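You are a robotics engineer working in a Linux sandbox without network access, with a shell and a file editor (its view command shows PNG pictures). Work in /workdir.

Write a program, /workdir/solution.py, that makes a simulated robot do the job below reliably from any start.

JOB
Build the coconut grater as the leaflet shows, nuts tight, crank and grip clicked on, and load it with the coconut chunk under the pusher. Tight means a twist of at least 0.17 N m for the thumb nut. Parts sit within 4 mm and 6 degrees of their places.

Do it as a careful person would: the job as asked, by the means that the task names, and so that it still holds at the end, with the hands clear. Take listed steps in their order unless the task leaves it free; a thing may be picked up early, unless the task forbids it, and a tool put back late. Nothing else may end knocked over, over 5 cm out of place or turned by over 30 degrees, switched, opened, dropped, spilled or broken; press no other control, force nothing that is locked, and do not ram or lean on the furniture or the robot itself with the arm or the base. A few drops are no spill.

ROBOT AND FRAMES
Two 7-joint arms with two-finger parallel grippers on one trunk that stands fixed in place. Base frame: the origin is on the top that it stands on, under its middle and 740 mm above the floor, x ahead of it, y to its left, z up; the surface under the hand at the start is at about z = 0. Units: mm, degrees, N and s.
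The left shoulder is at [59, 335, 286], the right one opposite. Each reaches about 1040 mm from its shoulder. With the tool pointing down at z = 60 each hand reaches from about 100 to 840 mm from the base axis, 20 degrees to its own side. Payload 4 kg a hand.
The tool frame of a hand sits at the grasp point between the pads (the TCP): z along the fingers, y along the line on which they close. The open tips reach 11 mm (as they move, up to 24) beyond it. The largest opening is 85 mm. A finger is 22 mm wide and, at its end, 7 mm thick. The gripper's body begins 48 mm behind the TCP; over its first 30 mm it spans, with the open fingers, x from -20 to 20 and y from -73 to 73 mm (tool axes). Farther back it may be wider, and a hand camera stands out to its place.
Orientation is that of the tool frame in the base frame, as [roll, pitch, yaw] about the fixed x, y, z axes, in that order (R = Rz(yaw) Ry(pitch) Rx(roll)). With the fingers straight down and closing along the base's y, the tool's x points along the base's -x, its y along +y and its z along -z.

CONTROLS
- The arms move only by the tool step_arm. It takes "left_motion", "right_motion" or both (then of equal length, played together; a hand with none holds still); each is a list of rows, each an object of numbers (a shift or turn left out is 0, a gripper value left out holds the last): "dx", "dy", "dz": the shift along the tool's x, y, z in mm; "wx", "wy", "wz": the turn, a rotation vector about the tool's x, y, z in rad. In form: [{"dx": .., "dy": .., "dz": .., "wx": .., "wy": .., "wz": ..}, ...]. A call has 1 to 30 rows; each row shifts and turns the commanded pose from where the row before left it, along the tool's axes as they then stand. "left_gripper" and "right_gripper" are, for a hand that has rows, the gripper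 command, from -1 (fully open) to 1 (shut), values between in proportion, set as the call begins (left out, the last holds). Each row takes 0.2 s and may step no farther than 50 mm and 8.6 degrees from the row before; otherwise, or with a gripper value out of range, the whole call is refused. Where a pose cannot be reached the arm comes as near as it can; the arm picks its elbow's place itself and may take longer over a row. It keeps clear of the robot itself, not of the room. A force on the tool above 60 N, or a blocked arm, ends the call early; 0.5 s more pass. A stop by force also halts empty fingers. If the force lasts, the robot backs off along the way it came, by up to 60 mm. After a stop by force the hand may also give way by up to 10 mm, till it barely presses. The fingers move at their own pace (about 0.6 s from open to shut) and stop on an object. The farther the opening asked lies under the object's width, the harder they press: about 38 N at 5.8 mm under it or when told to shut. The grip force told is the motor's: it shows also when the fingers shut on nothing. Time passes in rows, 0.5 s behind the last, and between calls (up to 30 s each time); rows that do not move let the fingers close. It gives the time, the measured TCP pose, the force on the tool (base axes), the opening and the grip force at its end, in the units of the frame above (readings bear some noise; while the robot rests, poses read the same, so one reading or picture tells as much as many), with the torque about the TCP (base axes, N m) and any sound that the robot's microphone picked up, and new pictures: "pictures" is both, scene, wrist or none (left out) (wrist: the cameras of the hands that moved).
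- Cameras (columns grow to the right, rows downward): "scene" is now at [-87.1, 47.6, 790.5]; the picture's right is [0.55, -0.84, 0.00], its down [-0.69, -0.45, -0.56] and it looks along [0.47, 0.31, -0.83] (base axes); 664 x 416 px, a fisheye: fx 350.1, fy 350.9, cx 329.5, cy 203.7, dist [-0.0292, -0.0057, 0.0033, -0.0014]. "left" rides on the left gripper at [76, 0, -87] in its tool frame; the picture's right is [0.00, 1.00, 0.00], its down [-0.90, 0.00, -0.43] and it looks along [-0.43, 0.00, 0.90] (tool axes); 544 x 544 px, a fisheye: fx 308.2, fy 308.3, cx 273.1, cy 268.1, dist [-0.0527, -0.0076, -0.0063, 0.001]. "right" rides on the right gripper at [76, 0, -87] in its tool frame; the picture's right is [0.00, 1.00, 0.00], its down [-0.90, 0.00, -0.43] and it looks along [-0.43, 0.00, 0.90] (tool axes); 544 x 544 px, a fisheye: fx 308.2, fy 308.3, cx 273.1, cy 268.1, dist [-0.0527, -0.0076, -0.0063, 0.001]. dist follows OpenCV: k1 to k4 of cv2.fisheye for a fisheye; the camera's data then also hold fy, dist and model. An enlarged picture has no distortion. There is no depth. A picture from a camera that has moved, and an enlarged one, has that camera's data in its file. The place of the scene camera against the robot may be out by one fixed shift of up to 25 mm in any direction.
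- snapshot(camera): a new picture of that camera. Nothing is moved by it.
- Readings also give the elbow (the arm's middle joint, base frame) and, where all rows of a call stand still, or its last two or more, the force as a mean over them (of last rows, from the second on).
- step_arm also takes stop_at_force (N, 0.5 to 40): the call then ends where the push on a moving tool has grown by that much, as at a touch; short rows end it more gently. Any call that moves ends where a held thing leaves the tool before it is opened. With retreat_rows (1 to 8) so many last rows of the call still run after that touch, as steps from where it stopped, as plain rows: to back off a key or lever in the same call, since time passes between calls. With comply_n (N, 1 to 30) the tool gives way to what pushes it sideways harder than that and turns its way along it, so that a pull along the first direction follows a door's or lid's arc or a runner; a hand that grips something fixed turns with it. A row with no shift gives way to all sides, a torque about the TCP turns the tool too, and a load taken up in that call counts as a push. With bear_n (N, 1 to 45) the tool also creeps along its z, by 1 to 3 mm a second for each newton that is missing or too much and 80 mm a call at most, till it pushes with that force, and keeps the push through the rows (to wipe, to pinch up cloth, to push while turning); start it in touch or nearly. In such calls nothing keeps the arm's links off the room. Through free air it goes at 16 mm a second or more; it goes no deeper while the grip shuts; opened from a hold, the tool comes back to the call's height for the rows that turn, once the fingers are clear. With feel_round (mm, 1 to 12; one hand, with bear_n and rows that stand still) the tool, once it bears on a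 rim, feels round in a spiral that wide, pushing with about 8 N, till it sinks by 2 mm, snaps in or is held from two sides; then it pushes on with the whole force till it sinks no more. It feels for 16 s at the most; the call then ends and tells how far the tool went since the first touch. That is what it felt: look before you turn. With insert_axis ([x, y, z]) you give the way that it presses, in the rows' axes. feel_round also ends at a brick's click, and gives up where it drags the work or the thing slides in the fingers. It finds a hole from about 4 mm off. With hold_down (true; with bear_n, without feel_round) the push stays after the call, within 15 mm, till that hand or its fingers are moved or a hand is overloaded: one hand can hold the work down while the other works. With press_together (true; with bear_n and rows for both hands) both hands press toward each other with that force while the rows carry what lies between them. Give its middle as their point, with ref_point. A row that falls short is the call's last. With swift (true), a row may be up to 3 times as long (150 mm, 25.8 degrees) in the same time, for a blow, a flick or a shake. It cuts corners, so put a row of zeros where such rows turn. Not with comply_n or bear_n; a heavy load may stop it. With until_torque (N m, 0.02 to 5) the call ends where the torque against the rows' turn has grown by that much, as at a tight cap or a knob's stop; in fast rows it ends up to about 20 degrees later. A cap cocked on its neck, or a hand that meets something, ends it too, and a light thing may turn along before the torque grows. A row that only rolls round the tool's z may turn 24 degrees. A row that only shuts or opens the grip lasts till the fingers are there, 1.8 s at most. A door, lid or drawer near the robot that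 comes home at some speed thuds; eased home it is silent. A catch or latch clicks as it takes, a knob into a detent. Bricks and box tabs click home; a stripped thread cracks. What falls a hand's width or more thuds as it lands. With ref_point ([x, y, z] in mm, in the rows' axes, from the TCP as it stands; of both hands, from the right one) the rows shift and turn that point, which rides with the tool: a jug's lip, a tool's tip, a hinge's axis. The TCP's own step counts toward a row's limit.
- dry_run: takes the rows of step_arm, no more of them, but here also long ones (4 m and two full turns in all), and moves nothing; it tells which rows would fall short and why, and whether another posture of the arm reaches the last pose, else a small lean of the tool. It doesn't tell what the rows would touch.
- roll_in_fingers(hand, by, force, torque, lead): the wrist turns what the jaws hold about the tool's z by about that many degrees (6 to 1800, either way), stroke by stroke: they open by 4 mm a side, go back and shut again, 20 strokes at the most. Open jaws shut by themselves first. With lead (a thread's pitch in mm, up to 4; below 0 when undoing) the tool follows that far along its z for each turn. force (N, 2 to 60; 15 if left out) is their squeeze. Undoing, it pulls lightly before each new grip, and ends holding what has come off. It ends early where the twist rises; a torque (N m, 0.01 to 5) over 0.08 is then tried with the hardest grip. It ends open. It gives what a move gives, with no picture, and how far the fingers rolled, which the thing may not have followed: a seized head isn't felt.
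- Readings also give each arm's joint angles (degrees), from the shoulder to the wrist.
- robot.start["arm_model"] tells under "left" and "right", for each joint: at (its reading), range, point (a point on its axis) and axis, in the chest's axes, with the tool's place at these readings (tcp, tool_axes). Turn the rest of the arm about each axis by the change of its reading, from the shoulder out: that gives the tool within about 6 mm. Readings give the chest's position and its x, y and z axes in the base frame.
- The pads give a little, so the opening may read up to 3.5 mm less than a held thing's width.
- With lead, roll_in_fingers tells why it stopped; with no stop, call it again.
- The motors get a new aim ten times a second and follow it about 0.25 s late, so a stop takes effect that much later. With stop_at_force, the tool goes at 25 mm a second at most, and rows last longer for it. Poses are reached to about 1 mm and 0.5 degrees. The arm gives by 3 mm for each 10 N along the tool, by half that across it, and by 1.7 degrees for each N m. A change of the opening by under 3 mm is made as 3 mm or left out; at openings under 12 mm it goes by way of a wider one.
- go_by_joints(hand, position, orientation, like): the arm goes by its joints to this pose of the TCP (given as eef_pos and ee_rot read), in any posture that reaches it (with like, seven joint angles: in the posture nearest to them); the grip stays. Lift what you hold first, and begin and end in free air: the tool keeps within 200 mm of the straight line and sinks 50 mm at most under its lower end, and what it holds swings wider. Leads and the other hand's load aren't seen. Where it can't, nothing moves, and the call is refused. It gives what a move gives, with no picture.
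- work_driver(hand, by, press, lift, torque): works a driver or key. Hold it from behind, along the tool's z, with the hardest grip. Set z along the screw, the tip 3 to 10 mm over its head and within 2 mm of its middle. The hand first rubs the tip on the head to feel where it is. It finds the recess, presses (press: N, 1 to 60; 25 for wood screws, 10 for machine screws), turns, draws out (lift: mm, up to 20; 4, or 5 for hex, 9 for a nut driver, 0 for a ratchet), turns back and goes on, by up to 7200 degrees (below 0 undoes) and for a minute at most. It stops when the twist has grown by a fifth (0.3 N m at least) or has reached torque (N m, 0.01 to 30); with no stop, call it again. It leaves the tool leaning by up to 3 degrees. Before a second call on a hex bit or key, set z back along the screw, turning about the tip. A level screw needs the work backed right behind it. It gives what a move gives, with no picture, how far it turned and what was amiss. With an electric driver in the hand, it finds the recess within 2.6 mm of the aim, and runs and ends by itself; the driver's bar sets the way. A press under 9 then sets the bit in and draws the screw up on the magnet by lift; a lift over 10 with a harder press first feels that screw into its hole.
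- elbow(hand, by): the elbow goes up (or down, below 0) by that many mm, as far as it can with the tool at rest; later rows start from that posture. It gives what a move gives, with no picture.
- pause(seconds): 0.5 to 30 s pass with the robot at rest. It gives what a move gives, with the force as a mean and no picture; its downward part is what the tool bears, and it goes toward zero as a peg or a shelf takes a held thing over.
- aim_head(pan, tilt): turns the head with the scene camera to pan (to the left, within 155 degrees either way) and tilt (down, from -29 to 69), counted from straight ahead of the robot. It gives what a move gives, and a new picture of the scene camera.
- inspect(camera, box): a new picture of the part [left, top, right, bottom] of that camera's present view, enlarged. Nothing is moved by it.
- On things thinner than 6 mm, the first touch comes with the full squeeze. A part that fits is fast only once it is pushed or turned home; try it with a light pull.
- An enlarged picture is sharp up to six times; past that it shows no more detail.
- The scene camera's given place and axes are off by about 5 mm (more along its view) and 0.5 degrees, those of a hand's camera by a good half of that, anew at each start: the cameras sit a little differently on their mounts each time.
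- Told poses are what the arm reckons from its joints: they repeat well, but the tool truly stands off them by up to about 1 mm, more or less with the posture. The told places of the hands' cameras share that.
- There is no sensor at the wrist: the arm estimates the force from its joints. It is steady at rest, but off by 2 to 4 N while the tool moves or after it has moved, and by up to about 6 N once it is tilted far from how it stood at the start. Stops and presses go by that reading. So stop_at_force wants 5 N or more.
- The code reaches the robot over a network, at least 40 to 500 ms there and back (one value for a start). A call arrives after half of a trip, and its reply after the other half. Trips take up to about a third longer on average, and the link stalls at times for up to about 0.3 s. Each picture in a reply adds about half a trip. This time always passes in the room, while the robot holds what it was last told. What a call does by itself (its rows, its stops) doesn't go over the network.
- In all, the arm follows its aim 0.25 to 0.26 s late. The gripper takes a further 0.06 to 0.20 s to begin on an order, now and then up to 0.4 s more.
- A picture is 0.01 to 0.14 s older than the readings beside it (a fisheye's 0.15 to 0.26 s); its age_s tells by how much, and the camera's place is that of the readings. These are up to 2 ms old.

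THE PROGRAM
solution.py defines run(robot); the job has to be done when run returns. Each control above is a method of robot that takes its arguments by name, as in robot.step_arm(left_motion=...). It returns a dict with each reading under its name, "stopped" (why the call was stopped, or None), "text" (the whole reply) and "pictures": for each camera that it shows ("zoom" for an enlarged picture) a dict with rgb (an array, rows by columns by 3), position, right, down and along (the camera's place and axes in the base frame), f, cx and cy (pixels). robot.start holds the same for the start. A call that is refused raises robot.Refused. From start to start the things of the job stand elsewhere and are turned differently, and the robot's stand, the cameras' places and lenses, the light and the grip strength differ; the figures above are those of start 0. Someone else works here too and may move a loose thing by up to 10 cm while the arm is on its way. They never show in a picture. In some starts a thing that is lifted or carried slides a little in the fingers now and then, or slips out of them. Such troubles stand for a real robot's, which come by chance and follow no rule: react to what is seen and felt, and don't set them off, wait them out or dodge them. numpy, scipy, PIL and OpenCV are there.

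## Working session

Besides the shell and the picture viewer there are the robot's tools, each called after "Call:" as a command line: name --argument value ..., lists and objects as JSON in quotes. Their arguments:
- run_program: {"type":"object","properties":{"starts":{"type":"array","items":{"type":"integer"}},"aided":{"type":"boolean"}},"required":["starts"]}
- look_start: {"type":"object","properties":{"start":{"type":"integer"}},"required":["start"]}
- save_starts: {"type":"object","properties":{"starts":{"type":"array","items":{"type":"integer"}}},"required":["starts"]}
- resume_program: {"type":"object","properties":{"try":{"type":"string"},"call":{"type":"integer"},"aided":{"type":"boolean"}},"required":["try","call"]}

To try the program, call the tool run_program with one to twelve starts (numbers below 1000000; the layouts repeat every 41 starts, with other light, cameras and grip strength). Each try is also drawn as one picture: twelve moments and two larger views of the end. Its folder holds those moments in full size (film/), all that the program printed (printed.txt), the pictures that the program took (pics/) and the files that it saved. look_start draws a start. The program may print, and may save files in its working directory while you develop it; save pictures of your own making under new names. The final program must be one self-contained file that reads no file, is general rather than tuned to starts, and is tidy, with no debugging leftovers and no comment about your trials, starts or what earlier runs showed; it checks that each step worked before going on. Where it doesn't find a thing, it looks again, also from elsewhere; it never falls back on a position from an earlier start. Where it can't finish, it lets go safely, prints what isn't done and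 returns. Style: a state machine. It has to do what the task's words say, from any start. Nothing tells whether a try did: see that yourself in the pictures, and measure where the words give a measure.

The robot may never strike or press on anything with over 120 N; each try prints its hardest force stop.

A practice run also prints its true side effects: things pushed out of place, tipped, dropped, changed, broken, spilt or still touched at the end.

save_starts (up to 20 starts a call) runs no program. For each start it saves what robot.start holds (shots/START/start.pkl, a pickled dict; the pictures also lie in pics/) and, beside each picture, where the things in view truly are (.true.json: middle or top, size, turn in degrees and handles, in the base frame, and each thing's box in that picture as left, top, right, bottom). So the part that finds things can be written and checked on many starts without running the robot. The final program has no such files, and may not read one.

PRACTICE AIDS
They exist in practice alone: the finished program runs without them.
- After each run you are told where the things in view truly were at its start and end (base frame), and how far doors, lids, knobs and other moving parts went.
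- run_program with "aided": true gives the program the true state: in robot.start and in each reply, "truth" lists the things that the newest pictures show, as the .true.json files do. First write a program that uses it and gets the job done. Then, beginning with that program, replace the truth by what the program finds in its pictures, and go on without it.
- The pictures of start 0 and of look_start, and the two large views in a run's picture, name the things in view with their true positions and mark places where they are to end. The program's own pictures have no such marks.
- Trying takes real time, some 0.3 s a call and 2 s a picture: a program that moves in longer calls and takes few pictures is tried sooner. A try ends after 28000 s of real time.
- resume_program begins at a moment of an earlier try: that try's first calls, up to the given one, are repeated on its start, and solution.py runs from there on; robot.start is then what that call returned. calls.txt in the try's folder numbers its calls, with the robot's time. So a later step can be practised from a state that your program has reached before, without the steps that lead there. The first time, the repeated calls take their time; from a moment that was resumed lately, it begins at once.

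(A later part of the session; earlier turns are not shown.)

```bash
cd /workdir; cat src/f_arm.py src/g_plan.py src/j_body.py
```

```text
# ----------------------------------------------------------------------------
# Moving an arm and looking through its camera.
# ----------------------------------------------------------------------------

class Link:
    """The robot and its latest readings."""

    def __init__(self, robot):
        self.robot, self.readings = robot, dict(robot.start)
        self.heard = ''

    def call(self, control, **arguments):
        reply = getattr(self.robot, control)(**arguments)
        self.readings.update(reply)
        self.heard += ' '.join(line for line in reply['text'].splitlines() if line.startswith('heard'))
        return reply


def between(A, B, shares):
    """Poses on the straight way from A to B."""
    twist = to_twist(inverse(A) @ B)
    return [A @ from_twist(share * twist) for share in shares]


def eased(A, B, stride):
    """Rows of at most stride mm and a few degrees from A to B, starting and ending gently."""
    distance, angle = gap(A, B)
    count = math.ceil(max(distance / stride, angle / 4.5, 1e-3))
    weights = np.array([0.5] + [1.0] * (count - 1) + [0.35, 0.15])
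    return between(A, B, np.cumsum(weights) / weights.sum())


def paced(A, B, stride):
    count = math.ceil(max(gap(A, B)[0] / stride, gap(A, B)[1] / 3, 1e-3))
    return between(A, B, np.arange(1, count + 1) / count)


class Arm:
    def __init__(self, link, side):
        self.link, self.side = link, side
        self.chain = Chain(link.readings, side)
        self.aim = self.tool
        self.lens = View(link.readings['pictures'][side])
        self.camera = inverse(self.tool) @ self.lens.told
        self.mount = np.eye(4)
        self.load = np.zeros((0, 4))
        self.way_out = []
        self.rest = np.radians([0, -15, 0, 68, 0, 92, 0]) * self.chain.signs

    def reading(self, name):
        return np.array(self.link.readings[f'{self.side}_{name}'], float)

    @property
    def tool(self):
        return pose(self.reading('eef_pos'), Rotation.from_euler('xyz', self.reading('ee_rot'), degrees=True).as_matrix())

    @property
    def joints(self):
        return np.radians(self.reading('joint angles'))

    @property
    def width(self):
        return float(np.clip(self.reading('grip_width'), 0, OPEN))

    @property
    def force(self):
        return self.reading('wrist_force')

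    @property
    def resting(self):
        return bool(np.abs(self.joints - self.rest).max() < 0.2)

    def spheres(self):
        return np.concatenate([hand_spheres(self.width), self.load])

    def follow(self, poses, width=None, **options):
        """Goes through the poses, one a row. Tells why the arm was stopped, if it was."""
        if width is not None:
            options[f'{self.side}_gripper'] = float(np.clip(1 - 2 * width / OPEN, -1, 1))
        for first in range(0, len(poses), 30):
            rows = []
            for T in poses[first:first + 30]:
                twist = to_twist(inverse(self.aim) @ T).round(7)
                rows.append(dict(zip(('dx', 'dy', 'dz', 'wx', 'wy', 'wz'), twist.tolist())))
                self.aim = T
            stopped = self.link.call('step_arm', **{f'{self.side}_motion': rows}, **options)['stopped']
            if stopped:
                self.aim = self.tool
                return stopped
        return None

    def glide(self, *targets, stride=28.0, width=None):
        """Goes through free air, straight from target to target."""
        poses = [T for A, B in zip((self.aim, *targets), targets) for T in eased(A, B, stride)]
        stopped = self.follow(poses + poses[-1:], width)
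        if stopped or gap(self.tool, targets[-1])[0] > 4:
            self.aim = self.tool
            raise Mishap(f'the {self.side} arm did not get through')

    def feel(self, target, force, stride=5.0):
        """Goes slowly toward the target; tells whether something stopped it."""
        return bool(self.follow(paced(self.aim, target, stride), stop_at_force=force))

    def set_jaws(self, width):
        self.follow([self.aim] * 3, width)

    def back_out(self):
        """Goes gently back along the way that the hand came in by."""
        self.aim, targets, self.way_out = self.tool, self.way_out, []
        return not any(self.feel(target, 25) for target in targets)

    def go(self, goal):
        """Goes straight to a posture by the joints, in legs so short that the robot keeps to that way."""
        start = self.joints
        count = math.ceil((np.abs(goal - start) / np.radians((40, 40, 40, 40, 40, 40, 80))).max())
        for joints in np.linspace(start, goal, count + 1)[1:]:
            T = self.chain.forward(joints[None])[0][0]
            angles = Rotation.from_matrix(T[:3, :3]).as_euler('xyz', degrees=True)
            try:
                stopped = self.link.call('go_by_joints', hand=self.side, position=T[:3, 3].tolist(),
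                                         orientation=angles.tolist(), like=np.degrees(joints).tolist())['stopped']
            except self.link.robot.Refused:
                return False
            self.aim = self.tool
            if stopped:
                raise Mishap(f'the {self.side} arm was stopped on its way')
            if np.abs(self.joints - joints).max() > 0.2:
                return False
        return True

    def look(self, points):
        """An enlarged picture that holds these points."""
        self.lens.pose = self.tool @ self.camera @ self.mount
        pixels = np.clip(self.lens.project(points), 0, self.lens.size - 1)
        side = int(np.clip(np.ptp(pixels, axis=0).max() + 24, 110, self.lens.size.min()))
        corner = np.clip((pixels.min(0) + pixels.max(0) - side) // 2, 0, self.lens.size - side).astype(int)
        reply = self.link.call('inspect', camera=self.side, box=[*corner.tolist(), *(corner + side).tolist()])
        return self.view(reply['pictures']['zoom'])

    def look_wide(self):
        return self.view(self.link.call('snapshot', camera=self.side)['pictures'][self.side])

    def view(self, picture):
        view = View(picture, self.mount)
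        view.screens = apply(self.tool, np.concatenate([linkage(self.width), Shape(pads(self.width)).triangles]))
        return view

    def calibrate(self):
        """Finds how the camera sits on the hand from where it sees the open pads."""
        shape = Shape(pads(float(self.reading('grip_width'))))
        self.mount = np.eye(4)
        view = self.look(apply(self.tool, shape.corners))
        view.screens = apply(self.tool, linkage(self.width))
        seen, score = locate([view], shape, self.tool, (2.5, 2.5, 2.5, 0.25, 0.25, 0.25), view.told)
        if score > 0.6:
            self.mount = inverse(view.told) @ self.tool @ inverse(seen) @ view.told
        return score > 0.6


class Mishap(Exception):
    """Something did not go as planned."""


# ----------------------------------------------------------------------------
# Postures for a path of the tool, and the way from posture to posture.
# ----------------------------------------------------------------------------

@dataclass
class Postures:
    """Postures from which an arm can follow paths: which path, the joints at its ends, the price."""
    path: np.ndarray
    first: np.ndarray
    last: np.ndarray
    price: np.ndarray


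def sweep(paths, stride=14.0):
    """Paths (count, keys, 4, 4) with poses added between their keys, which differ little in turn."""
    legs = []
    for k in range(paths.shape[1] - 1):
        A, B = paths[:, k, None], paths[:, k + 1, None]
        count = math.ceil(np.linalg.norm((B - A)[..., :3, 3], axis=-1).max() / stride) + 1
        legs.append(A + np.linspace(0, 1, count)[:, None, None] * (B - A))
    return np.concatenate(legs, 1)


def placed(spheres, tools):
    return spheres[:, :3] @ np.swapaxes(tools[..., :3, :3], -1, -2) + tools[..., None, :3, 3]


def room_for(paths, spheres, solids):
    """The least clearance of spheres that ride along each path."""
    centres = placed(spheres, sweep(paths))
    return solids.clearance(centres.reshape(-1, len(spheres), 3), spheres[:, 3], 25).reshape(len(paths), -1).min(1)


def above_table(paths, spheres):
    return (placed(spheres, paths)[..., 2] - spheres[:, 3]).min((1, 2))


def arm_clearance(chain, tools, links, solids):
    """How far the links are from the room and the table, and the hand from the upper arm."""
    hand = placed(np.array([(0, 0, -20, 0), (0, 0, -120, 0), (70, 0, -130, 0)]), tools)
    own = np.linalg.norm(hand[:, :, None] - links[:, None, :3], axis=3).min((1, 2)) - 125
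    return np.minimum.reduce([solids.clearance(links, chain.radii), (links[..., 2] - chain.radii).min(1), own])


def postures(arm, paths, prices, solids, most):
    """Finds and prices the postures for the cheapest paths."""
    chain = arm.chain
    chosen = np.argsort(prices)[:most]
    chosen = chosen[np.isfinite(prices[chosen])]
    if not len(chosen):
        return Postures(chosen, np.zeros((0, 7)), np.zeros((0, 7)), np.zeros(0))
    index, joints = chain.seeds(paths[chosen, 0])
    path, first, price = chosen[index], None, np.zeros(len(index))
    for k in range(paths.shape[1] if len(path) else 0):
        joints, arrived, links = chain.track(joints, paths[path, k])
        here = chain.strain(joints) + crowding(arm_clearance(chain, paths[path, k], links, solids) - 8, 45)
        price = np.maximum(price, np.where(arrived & (chain.margin(joints) > 6), here, np.inf))
        first = joints if first is None else first
    good = np.isfinite(price)
    return Postures(path[good], (joints if first is None else first)[good], joints[good], price[good] + prices[path[good]])


def effort(a, b):
    """A price for the joint travel from each of the postures a to each of b."""
    return (np.abs(a[:, None] - b) * (1.0, 1.0, 0.8, 0.8, 0.4, 0.5, 0.25)).sum(2) * 0.3


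def leg_prices(arm, starts, ends, solids):
    """Prices moves of the joints from starts to ends; one that the robot would not make directly is barred."""
    chain, spheres = arm.chain, arm.spheres()
    count = int(np.clip(np.abs(ends - starts).max() * 10, 8, 30))
    shares = np.linspace(0, 1, count)[:, None]
    joints = starts[:, None] + shares * (ends - starts)[:, None]
    tools, points, _ = chain.forward(joints.reshape(-1, 7))
    centres = placed(spheres, tools)
    clearance = np.minimum.reduce([solids.clearance(centres, spheres[:, 3]), (centres[..., 2] - spheres[:, 3]).min(1),
                                   arm_clearance(chain, tools, chain.link_spheres(points), solids)])
    clearance = clearance.reshape(len(starts), count)
    at_ends = clearance[:, :1] + shares.T * (clearance[:, -1:] - clearance[:, :1])
    needed = np.minimum(at_ends - 5, 20)
    way = tools[:, :3, 3].reshape(len(starts), count, 3)
    stray = np.linalg.norm(way - (way[:, :1] + shares * (way[:, -1:] - way[:, :1])), axis=2).max(1)
    sink = np.minimum(way[:, 0, 2], way[:, -1, 2]) - way[..., 2].min(1)
    price = 1 + 0.3 * np.abs(ends - starts).max(1) + 6 * (np.maximum(1 - clearance / 50, 0) ** 2).mean(1)
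    return np.where((clearance > needed).all(1) & (stray < 170) & (sink < 35), price, np.inf)


def waypoints(arm, start, goal):
    """Postures between two others, with the hand raised or drawn toward the free middle of the room."""
    chain = arm.chain
    shares = np.linspace(0, 1, 5)[:, None]
    joints = start + shares * (goal - start)
    tools = chain.forward(joints)[0]
    line = tools[0, :3, 3] + shares * (tools[-1, :3, 3] - tools[0, :3, 3])
    middle = np.array([360, 0.45 * chain.points[0, 1], 430])
    raised = np.column_stack([line[:, :2], np.maximum(line[:, 2] + 90, 350)])
    targets = np.tile(tools, (3, 1, 1))
    targets[:, :3, 3] = np.concatenate([raised, (raised + middle) / 2, np.tile(middle, (5, 1))])
    found, arrived, _ = chain.track(np.tile(joints, (3, 1)), targets, 8)
    found = np.concatenate([joints[1:-1], found[arrived]])
    return found[chain.margin(found) > 8]


def route(arm, start, goal, solids):
    """The postures by which the arm gets from start to goal, or None."""
    if leg_prices(arm, start[None], goal[None], solids)[0] < 3.2:
        return [goal]
    nodes = np.concatenate([start[None], waypoints(arm, start, goal), goal[None]])
    prices = np.full((len(nodes),) * 2, np.inf)
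    prices[0, 1:] = leg_prices(arm, np.tile(start, (len(nodes) - 1, 1)), nodes[1:], solids)
    prices[1:-1, -1] = leg_prices(arm, nodes[1:-1], np.tile(goal, (len(nodes) - 2, 1)), solids)
    if min(prices[0, -1], (prices[0] + prices[:, -1]).min()) > 6:
        for k in range(1, len(nodes) - 1):
            prices[k, 1:-1] = leg_prices(arm, np.tile(nodes[k], (len(nodes) - 2, 1)), nodes[1:-1], solids)
    totals, before = dijkstra(np.where(np.isfinite(prices), prices, 0), indices=0, return_predecessors=True)
    if not np.isfinite(totals[-1]):
        return None
    way = [len(nodes) - 1]
    while before[way[0]] > 0:
        way.insert(0, before[way[0]])
    return list(nodes[way])


def vantages(arm, target, distance, slants):
    """Tool poses from which the camera sees a point clear of the fingers, priced by how far off the slants they are."""
    ways = [Z] + [apply(turn(level(a), tilt), Z) for tilt in (15, 30, 45, 58) for a in range(0, 360, 30)]
    tools = [tool_pose(target + distance * way, -way, level(roll)) @ turn(X, -19) @ inverse(arm.camera)
             for way in ways for roll in range(0, 360, 45)]
    return np.array(tools), np.repeat([(min(angle_between(way, s) for s in slants) / 15) ** 2 for way in ways], 8)


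def arm_solids(arm, *all_joints, margin=0.0):
    """The room that an arm takes up in these postures."""
    chain = arm.chain
    hand = np.array([(0, 0, -5, 36), (0, 34, -62, 40), (0, -34, -62, 40), (0, 0, -115, 52), (0, 0, -160, 52),
                     (85, 0, -104, 32), (64, 0, -158, 52)], float)
    tools, points, _ = chain.forward(np.array(all_joints))
    centres = np.concatenate([chain.link_spheres(points), placed(hand, tools)], 1)
    radii = np.concatenate([chain.radii, hand[:, 3]]) + margin
    return Solids(balls=[np.append(centre, radius) for posture in centres for centre, radius in zip(posture, radii)])


# ----------------------------------------------------------------------------
# The two arms moving about, and looking for the parts.
# ----------------------------------------------------------------------------

class Body:
    def __init__(self, robot, scene):
        self.link, self.scene = Link(robot), scene
        self.arms = [Arm(self.link, side) for side in ('left', 'right')]

    def other(self, arm):
        return self.arms[arm is self.arms[0]]

    def travel(self, arm, joints):
        """Takes the arm to a posture, if there is a way; after a refusal it keeps farther from the other arm."""
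        other = self.other(arm)
        for margin in (0, 35, 70):
            if np.abs(arm.joints - joints).max() < 0.01:
                return True
            solids = self.scene.around() + self.scene.built() + arm_solids(other, other.joints, margin=margin)
            way = route(arm, arm.joints, joints, solids)
            if way is None:
                return False
            if all(arm.go(posture) for posture in way):
                return True
        return False

    def park(self, arm):
        return arm.resting or self.travel(arm, arm.rest)

    def park_both(self):
        return all([self.park(arm) for arm in self.arms + self.arms[:1]][1:])

    def reach(self, arm, joints):
        """Parks the other arm and takes this one to a posture, by way of its own rest if need be."""
        if not (self.park(self.other(arm)) or self.park_both()):
            return False
        return self.travel(arm, joints) or (not arm.resting and self.park(arm) and self.travel(arm, joints))

    def see(self, target, distance, slants):
        """Brings a hand's camera to where it sees a point from about one of the slants; gives that arm."""
        solids, choices = self.scene.around() + self.scene.built(), []
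        for arm in self.arms:
            other = self.other(arm)
            tools, prices = vantages(arm, target, distance, slants)
            prices = prices + crowding(room_for(np.stack([tools, tools], 1), arm.spheres(), solids) - 5, 20)
            found = postures(arm, tools[:, None], prices, solids + arm_solids(other, other.rest), 200)
            totals = found.price + effort(arm.joints[None], found.first)[0] + (0 if other.resting else 1)
            choices += [(totals[k], arm, found.first[k]) for k in np.argsort(totals)[:3]]
        return next((arm for _, arm, joints in sorted(choices, key=lambda c: c[0]) if self.reach(arm, joints)), None)


class Scout:
    """Finds the parts on the table."""

    FAIR, SURE = 0.66, 0.92

    def __init__(self, body, scene):
        self.body, self.scene = body, scene
        self.sightings = []

    def overview(self, arm):
        other = self.body.other(arm)
        return Overview(arm.look_wide(), (STAND + arm_solids(other, other.joints)).hulls())

    def look_over(self, target, distance, slant, all_rests=False):
        """Looks for the missing parts round a point, enlarging each thing that is not yet known."""
        scene = self.scene
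        arm = self.body.see(target, distance, [slant])
        if arm is None:
            return None
        overview, tried = self.overview(arm), []
        kinds = dict.fromkeys(part.kind for part in scene.parts if part.lost)
        wanted = [(kind, rest) for kind in kinds for rest in kind.rests[:None if all_rests else kind.usual]]
        for _ in range(20):
            known = [part.corners() for part in scene.parts if not part.lost] + \
                    [apply(s.pose, s.kind.shape.corners) for s in self.sightings if s.merit > self.SURE]
            blob = next((b for b in overview.blobs(scene.area, known) if np.linalg.norm(b.mean(0) - target) < 0.57 * distance
                         and all(np.linalg.norm(b.mean(0) - middle) > 6 for middle in tried)), None)
            if blob is None:
                break
            tried.append(blob.mean(0))
            view = arm.look(np.concatenate([blob + 14 * level(angle) for angle in range(0, 360, 90)]))
            sighting = recognise(view, blob, wanted)
            if sighting and sighting.merit > self.FAIR:
                self.sightings.append(sighting)
        return overview

    def assign(self):
        """Takes the best sightings for the missing parts; tells whether there was any."""
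        scene, found = self.scene, False
        for sighting in sorted(self.sightings, key=lambda s: -s.merit):
            part = next((p for p in scene.parts if p.lost and p.kind is sighting.kind), None)
            taken = [p for p in scene.parts if not p.lost] + [d for d in scene.decoys if d.kind is sighting.kind]
            if part and not any(sighting.clashes(other) for other in taken):
                self.sightings.remove(sighting)
                scene.move(part, sighting.pose)
                part.doubtful = sighting.merit < self.SURE or part.kind.twin is not None or part is scene.base
                for p in scene.group(part):
                    p.lost = p.checked = False
                found = True
        if found:
            scene.sort_clutter()
        return found

    def study(self, part):
        """Looks closely, and aslant, whether a part is what it was taken for and which way round it lies."""
        kind = part.kind
        poses = [part.pose] + ([part.pose @ kind.twin[0]] if kind.twin else [])
        slants = unit(kind.twin[1]) @ part.pose[:3, :3].T if kind.twin else [apply(turn(level(a), 25), Z) for a in range(0, 360, 90)]
        merit = votes = 0.0
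        for _ in range(2):
            arm = self.body.see(part.middle, 250 + 0.8 * kind.shape.radius, slants)
            if arm is None:
                return True
            view = self.scene.screened(arm.look(part.corners()), *self.scene.group(part))
            fits = [locate([view], kind.shape, T, on_table(kind, T, 3.5, 5)) for T in poses]
            merit = max(merit, *(merit_of(view, kind, T, score) for T, score in fits))
            poses = [T if score > 0.6 * kind.par else old for (T, score), old in zip(fits, poses)]
            votes += preference(view, kind.shape, *poses) if kind.twin else 100
            if merit > 0.85 and abs(votes) > 12:
                break
            slants = [s for s in slants if angle_between(s, view.eye - part.middle) > 30] or slants
        self.scene.move(part, poses[0] if votes > 0 else poses[1])
        return merit > 0.75
```

```bash
cd /workdir; cat src/h2_survey.py src/h_scene.py
```

```text
# ----------------------------------------------------------------------------
# Reading the table from wide pictures: its edges, and what stands on it.
# ----------------------------------------------------------------------------

CELL = 3.0
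GRID = np.stack(np.meshgrid(np.arange(-45, 780, CELL), np.arange(-720, 780, CELL), [0.0], indexing='ij'), -1)[:, :, 0]


def disc(radius):
    return cv2.getStructuringElement(cv2.MORPH_ELLIPSE, (2 * round(radius) + 1,) * 2)


def shadow(view, bodies):
    """The pixels that convex bodies, each given by its corners, cover."""
    mask = np.zeros(view.rgb.shape[:2], np.uint8)
    for corners in bodies:
        cv2.fillConvexPoly(mask, cv2.convexHull(np.clip(view.project(corners), -2000, 2000).round().astype(np.int32)), 1)
    return mask


class Overview:
    """A wide picture, sorted into wood, sharp edges, other colours, and what cannot be seen."""

    def __init__(self, view, robot):
        self.view = view
        robot = [body for body in robot if ((body - view.eye) @ view.pose[:3, 2] > 20).all()]
        blind = cv2.dilate(shadow(view, view.screens), disc(9)) | cv2.dilate(shadow(view, robot), disc(3))
        columns, rows = np.meshgrid(*(np.arange(n) for n in view.size))
        self.seen = (blind == 0) & (np.hypot(columns - view.centre[0], rows - view.centre[1]) < 0.85 * view.focal[0])
        tone = view.smooth(0.9)
        light, red, yellow = tone.transpose(2, 0, 1)
        brownish = self.seen & (red > 12) & (yellow > 22)
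        wood = np.median(tone[brownish if brownish.any() else self.seen], 0)
        self.wooden = self.seen & (yellow > 0.68 * wood[2]) & (np.abs(red - wood[1]) < 25) & (light > wood[0] - 75)
        self.foreign = self.seen & ((yellow < 0.32 * wood[2]) | (red < wood[1] - 35))
        gx, gy = (cv2.Sobel(tone, cv2.CV_32F, *order, scale=0.25) for order in ((1, 0), (0, 1)))
        slope = np.sqrt((gx ** 2 + gy ** 2).sum(2)) * self.seen
        self.edginess = slope / max(np.median(slope[self.wooden]), 2.2)

    def at(self, image, points):
        """The image's values where these points appear, and zero beyond its border."""
        pixels = self.view.project(points).round().astype(int)
        u, v = np.moveaxis(np.clip(pixels, 0, self.view.size - 1), -1, 0)
        return image[v, u] * self.view.shows(pixels)

    def things(self, area, known=()):
        """Numbers the patches of the grid at which the picture shows something other than the known bodies."""
        unknown = cv2.dilate(shadow(self.view, known), disc(4)) == 0
        edginess = self.at(self.edginess * unknown, GRID) * area
        mask = (edginess > 2.9) | (self.at(self.foreign & unknown, GRID) & area)
        mask = binary_fill_holes(cv2.morphologyEx(mask.astype(np.uint8), cv2.MORPH_CLOSE, disc(2)))
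        count, labels = cv2.connectedComponents(cv2.morphologyEx(mask.astype(np.uint8), cv2.MORPH_OPEN, disc(1)))
        return labels * (np.bincount(labels[edginess > 4], minlength=count) >= 7)[labels]

    def blobs(self, area, known):
        """The table points of each unknown thing, the largest first."""
        labels = self.things(area, known)
        return sorted((GRID[labels == k] for k in np.unique(labels) if k), key=len, reverse=True)


def table_edges(overviews):
    """The ys from the table's right edge to its left, and for each the x at which the leaflets stand."""
    xs, ys = GRID[:, 0, 0], GRID[0, :, 1]
    seen, wooden = (np.array([o.at(getattr(o, layer), GRID) for o in overviews]) for layer in ('seen', 'wooden'))
    top = cv2.morphologyEx(wooden.any(0).astype(np.uint8), cv2.MORPH_OPEN, disc(2))
    _, labels, stats, _ = cv2.connectedComponentsWithStats(top)
    top = labels == 1 + stats[1:, cv2.CC_STAT_AREA].argmax()
    agreed = top & (wooden == seen).all(0)
    columns = np.flatnonzero(agreed[xs < 540].sum(0) > 20)
    columns = np.arange(columns[0], columns[-1] + 1)
    fronts = median_filter((top * xs[:, None]).max(0)[columns], 71, mode='reflect')
    return ys[columns], np.minimum(fronts, np.median(fronts) + 30)


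def heights(overviews, area):
    """For every third grid point, how high something may stand there and yet hide no bare wood in any picture."""
    levels = np.arange(4, 200, 12)
    points = GRID[::3, ::3, None] + levels[:, None] * Z
    bare, covered = np.zeros((2, *points.shape[:3]), int)
    for overview in overviews:
        eye = overview.view.eye
        things = cv2.dilate((overview.things(area) > 0).astype(np.uint8), disc(1)) > 0
        beyond = eye + (points - eye) * eye[2] / (eye[2] - points[..., 2:])
        i, j = np.moveaxis(np.clip(np.round((beyond - GRID[0, 0])[..., :2] / CELL), 0, np.subtract(area.shape, 1)), -1, 0).astype(int)
        bare += (overview.at(overview.wooden, GRID) & ~things)[i, j]
        covered += things[i, j]
    solid = 4 * bare <= covered
    return np.cumprod(solid, 2).sum(2) * 12.0 * (covered[..., 0] >= 2)


def boxes_round(height):
    """A few boxes that hold all that a map of heights shows."""
    cells = GRID[::3, ::3]
    found = []
    for floor, ceiling in ((0, 40), (40, 90), (90, np.inf)):
        count, labels = cv2.connectedComponents(binary_opening(height > floor, np.ones((2, 2))).astype(np.uint8), connectivity=4)
        for k in range(1, count):
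            points = cells[labels == k]
            top = min(np.percentile(height[labels == k], 90) + 4, ceiling)
            found.append(box(points.min(0) + (-8, -8, floor), points.max(0) + (8, 8, top)))
    return found


# ----------------------------------------------------------------------------
# Telling which part an enlarged picture shows, and how it lies.
# ----------------------------------------------------------------------------

@dataclass(eq=False)
class Sighting:
    """A part as seen; a merit of one is as good a match as can be expected."""
    kind: Kind
    pose: np.ndarray
    merit: float

    @property
    def middle(self):
        return apply(self.pose, self.kind.shape.middle)

    def clashes(self, other):
        """Tells whether the two would stand in one another."""
        balls = cover(self.kind.solids, self.pose)
        return Solids().add(other.pose, other.kind.solids).clearance(balls[None, :, :3], 0.4 * balls[:, 3])[0] < 0


def looks(view, colour, points):
    """Tells which of the points may have that colour."""
    light, red, yellow = view.sample(view.project(points), 0.9).T
    light = light - np.median(view.smooth(0.9)[::8, ::8, 0])
    pale = (red > -8) & (red < 24) & (yellow < 28) & (light > -45)
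    return {'green': red < -8, 'white': pale, 'steel': pale,
            'brass': ((yellow > 45) & (light > -70)) | (pale & (light > 25)),
            'wood': (red > 12) & (red < 48) & (yellow > 26) & (yellow < 60) & (light > -60),
            'brown': (red > 25) & (yellow < 50)}[colour]


def merit_of(view, kind, T, score):
    """Joins the match of a part's edges with that of its colours."""
    points = kind.shape.skin(apply(inverse(T), view.eye))
    points = points[view.shows(view.project(apply(T, points))) & unhidden(apply(T, points), view.eye, view.screens)]
    if len(points) < 40:
        return 0.0
    right = np.zeros(len(points), bool)
    for colour, start in kind.paints:
        right = np.where(points[:, 2] >= start, looks(view, colour, apply(T, points)), right)
    return score / kind.par * min(right.mean() / (0.25 if colour == 'steel' else 0.45), 1)


def on_table(kind, T, slack, turn_slack):
    """The spread for locate of a part that lies on the table."""
    return slack, slack, 0.5, 0, 0, 0 if kind.turned and abs(T[2, 2]) > 0.99 else turn_slack


def placements(view, kind, rest, blob):
    """The best few poses of a kind of part, resting that way, to account for a blob."""
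    shape = kind.shape
    pitch = 2 * CELL if shape.radius > 60 else CELL
    around = np.concatenate([blob, *(blob + 9 * level(a) for a in range(0, 360, 60))])
    cells = np.unique(np.round(around / pitch), axis=0) * pitch
    spots = (view.eye + (cells - view.eye) * (1 - apply(rest, shape.middle)[2] / view.eye[2])) * (1, 1, 0)
    spots = np.roll(spots[np.linalg.norm(spots - spots.mean(0), axis=1).argsort()], len(spots) // 2, 0)
    lever = np.linalg.norm(apply(rest, shape.corners)[:, :2], axis=1).max()
    period = 360 / len(kind.symmetries) if abs(rest[2, 2]) > 0.99 else 360
    count = 1 if kind.turned and period < 360 else math.ceil(math.radians(period) * lever / (1.3 * pitch))
    best, chosen = [], []
    for yaw in np.arange(count) * period / count:
        poses = np.tile(turn(Z, yaw) @ rest, (len(spots), 1, 1))
        poses[:, :3, 3] += spots
        merit = scan(view, shape, poses, 0.6 * pitch, 110)
        best.append((merit.max(), poses[merit.argmax()]))
    best.sort(key=lambda entry: -entry[0])
    for merit, T in best:
        if len(chosen) < 3 and merit > 0.85 * best[0][0] and all(gap(T, other)[1] > 25 for other in chosen):
            chosen.append(T)
    return chosen, 0.7 * pitch, math.degrees(0.7 * pitch / lever)


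def recognise(view, blob, wanted):
    """The sighting that best accounts for a blob, from pairs of a kind and a way to rest."""
    blob = blob[view.shows(view.project(blob))]
    sightings = []
    for kind, rest in wanted if len(blob) else ():
        corners = apply(rest, kind.shape.corners)[:, :2]
        coloured = sum(looks(view, colour, blob).sum() for colour, _ in kind.paints) * CELL ** 2
        if coloured < 0.1 * ConvexHull(corners).volume or np.ptp(blob, axis=0).max() < 0.4 * np.ptp(corners, axis=0).max():
            continue
        poses, slack, turn_slack = placements(view, kind, rest, blob)
        for T in poses:
            T, score = locate([view], kind.shape, T, on_table(kind, T, slack, turn_slack), seeds=2)
            covered = cv2.dilate(shadow(view, [apply(T, kind.shape.corners)]), disc(6 * view.scale(T[:3, 3])))
            share = covered[tuple(view.project(blob).astype(int).T[::-1])].mean()
            sightings.append(Sighting(kind, T, merit_of(view, kind, T, score) * min(0.6 + 1.3 * share, 1)))
    return max(sightings, key=lambda s: s.merit + 0.001 * s.kind.shape.radius, default=None)


def preference(view, shape, A, B):
    """By how many mm of edge the picture speaks for pose A and against pose B."""
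    matches = [match_edges(view, shape, T, 0.8, 900) for T in (A, B)]
    pixels = [view.project(apply(T, m.points)) for T, m in zip((A, B), matches)]
    apart = np.linalg.norm(pixels[0][:, None] - pixels[1], axis=2) / matches[0].scale
    votes = [((m.weights - 0.45) * (apart.min(1 - k) > 1.6)).sum() for k, m in enumerate(matches)]
    return votes[0] - votes[1]


# ----------------------------------------------------------------------------
# What is known about the table: the furniture, the parts and their places.
# ----------------------------------------------------------------------------

STAND = Solids().add(np.eye(4), [
    rod(52, 0, 25), rod(30, 0, 400), rod(30, 400, 800), box((-20, -30, 0), (70, 30, 110)),
    *(rod(r, bottom, top, 60, y) for y in (330, -330) for r, bottom, top in ((48, 0, 230), (56, 230, 340)))])


@dataclass(eq=False)
class Part:
    """A part, with its seat on its host and the way (in the host's frame) and length of its travel there.

    play: how far it may sit off its seat, along and about its own axes. turns: the turns
    about its seat in which it may be brought, if not just those in which it looks the same.
    """
    kind: Kind
    host: 'Part' = None
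    seat: np.ndarray = None
    travel: float = 0.0
    way: np.ndarray = field(default_factory=lambda: -Z)
    fastening: str = 'rests'
    turns: list = None
    play: tuple = (1.2, 1.2, 1.0, 1.2, 1.2, 2.0)

    pose: np.ndarray = None
    held: np.ndarray = None
    lost: bool = True
    doubtful: bool = False
    checked: bool = False
    fitted: bool = False
    moves: int = 0
    misses: int = 0
    failures: list = field(default_factory=list)

    @property
    def target(self):
        return self.host.pose @ self.seat

    @property
    def ideal(self):
        return self.pose if self.host is None else self.host.ideal @ self.seat

    @property
    def inward(self):
        return self.host.pose[:3, :3] @ self.way

    @property
    def lineage(self):
        """The parts that carry this one, from the base up, and itself."""
        return [self] if self.host is None else self.host.lineage + [self]

    @property
    def middle(self):
        return apply(self.pose, self.kind.shape.middle)

    def corners(self, T=None):
        return apply(self.pose if T is None else T, self.kind.shape.corners)


def leaflet():
    """The parts in the order of the leaflet's steps."""
    kinds = make_kinds()
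    base = Part(kinds['base'], fitted=True, play=(2, 2, 0.5, 0, 0, 1))
    bowl = Part(kinds['bowl'], base, shift(-33, 0, 16), 5)
    post = Part(kinds['post'], base, shift(40, 0, 16), 30, play=(0.6, 0.6, 0.4, 0.6, 0.6, 1.2))
    pin = Part(kinds['pin'], base, shift(40, -21.5, 31.5) @ turn(X, 90), 51, Y, play=(0.8, 0.8, 1.5, 1, 1, 6))
    cradle = Part(kinds['cradle'], post, shift(0, 0, 85), 16, play=(1.2, 1.2, 0.6, 1.5, 1.5, 3.5))
    drum = Part(kinds['drum'], cradle, shift(-34, 0, 48.8) @ turn(Y, 90), 25, play=(0.6, 0.6, 1.5, 0.8, 0.8, 0))
    hood = Part(kinds['hood'], cradle, shift(0, 0, 49.5), 25, play=(0.8, 0.8, 0.6, 0.7, 0.7, 1))
    nuts = [Part(kinds['nut'], cradle, shift(0, y, 57.5), 12.5, fastening='screws', turns=about_z(2)) for y in (-56, 56)]
    crank = Part(kinds['crank'], drum, shift(0, 0, 78.5), 14, fastening='clicks', turns=about_z(12),
                 play=(0.7, 0.7, 1, 1, 1, 6))
    grip = Part(kinds['grip'], crank, shift(70, 0, 8.5), 23, fastening='clicks')
    chunk = Part(kinds['chunk'], hood, shift(0, 0, 24.5), 54, fastening='drops', play=(2.5, 2.5, 1, 3, 3, 6))
    pusher = Part(kinds['pusher'], hood, shift(0, 0, 48.2), 30)
    return [base, bowl, post, pin, cradle, drum, hood, *nuts, crank, grip, chunk, pusher]


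class Scene:
    def __init__(self):
        self.parts = leaflet()
        self.furniture = Solids()
        self.clutter = Solids().add(np.eye(4), [box((0, -900, 0), (700, 900, 170))])
        self.area = self.heights = None
        self.lookouts, self.decoys = [], []

    @property
    def base(self):
        return self.parts[0]

    @property
    def hood(self):
        return self.parts[-1].host

    @property
    def due(self):
        return next((part for part in self.parts if not part.fitted), None)

    def furnish(self, ys, fronts):
        """Sets up the walls beside the table's edges, the leaflets that lean at its back, and the robot's stand."""
        left, right = ys[-1] + 8, ys[0] + 5
        self.furniture = Solids().add(np.eye(4), [
            box((-900, left, -100), (1100, left + 200, 1600)), box((-900, right - 200, -100), (1100, right, 1600)),
            box((fronts.max() + 190, -900, -100), (1200, 900, 1600))]) + STAND
        for span in np.array_split(np.arange(len(ys)), min(len(ys), 6)):
            self.furniture.add(shift(fronts[span].min() + 3) @ turn(Y, 26.6),
                               [box((0, ys[span[0]] - 15, -20), (120, ys[span[-1]] + 15, 300))])
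        x, y = GRID[..., 0], GRID[..., 1]
        self.area = (y > right + 20) & (y < left - 16) & (x < np.interp(y, ys, fronts) - 8) & (x > -20)
        depths = 30 + (np.median(fronts) - 30) * np.array([0.25, 0.75])
        self.lookouts = [np.array([x, y, 20]) for k, y in enumerate(np.linspace(left - 155, right + 150, 4))
                         for x in np.roll(depths, k)]

    def sort_clutter(self):
        """Takes the parts that have been found off the map of heights; the rest of it is clutter."""
        cells = GRID[::3, ::3].reshape(-1, 1, 3) + np.array([8, 30, 55])[:, None] * Z
        near = self.solids(lambda part: not part.lost).clearance(cells, np.zeros(3)) < 22
        self.heights[near.reshape(self.heights.shape)] = 0
        self.clutter = Solids().add(np.eye(4), boxes_round(self.heights))
        for decoy in self.decoys:
            self.clutter.add(decoy.pose, decoy.kind.solids)

    def solids(self, chosen):
        solids = Solids()
        for part in self.parts:
            if part.pose is not None and part.held is None and chosen(part):
                solids.add(part.pose, part.kind.solids)
        return solids

    def around(self, but=None):
        """All that stands round the grater."""
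        return self.furniture + self.clutter + self.solids(lambda p: not p.fitted and p is not but)

    def built(self, but=None):
        return self.solids(lambda p: p.fitted and p is not but)

    def workspace(self):
        """The room that the grater will take, with that for sliding in the pin, the crank and its grip."""
        return Solids().add(self.base.pose, [box((-95, -60, 0), (95, 60, 60)), box((-5, -150, 0), (85, 70, 280)),
                                             box((85, -45, 0), (230, 45, 280))])

    def group(self, part):
        """The part and all that is fitted on it."""
        return [p for p in self.parts if p is part or (p.fitted and part in p.lineage)]

    def move(self, part, T):
        if part.pose is not None:
            for p in self.group(part)[1:]:
                p.pose = T @ inverse(part.pose) @ p.pose
        part.pose = T

    def ahead(self, part):
        """A copy of the scene as it will be when that part is due."""
        scene = copy.copy(self)
        scene.parts = [copy.copy(p) for p in self.parts]
        for k, p in enumerate(scene.parts[1:], 1):
            p.host = scene.parts[self.parts.index(p.host)]
            if k < self.parts.index(part) and not p.fitted:
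                p.pose, p.fitted, p.held = p.target, True, None
        return scene

    def screened(self, view, *shown):
        """The view, knowing that parts near the ones shown may hide them."""
        near = [p for p in self.parts if not p.lost and p not in shown and np.linalg.norm(p.middle - shown[0].middle) < 260]
        twin = copy.copy(view)
        twin.screens = np.concatenate([view.screens] + [apply(p.pose, p.kind.shape.triangles) for p in near])
        return twin
```

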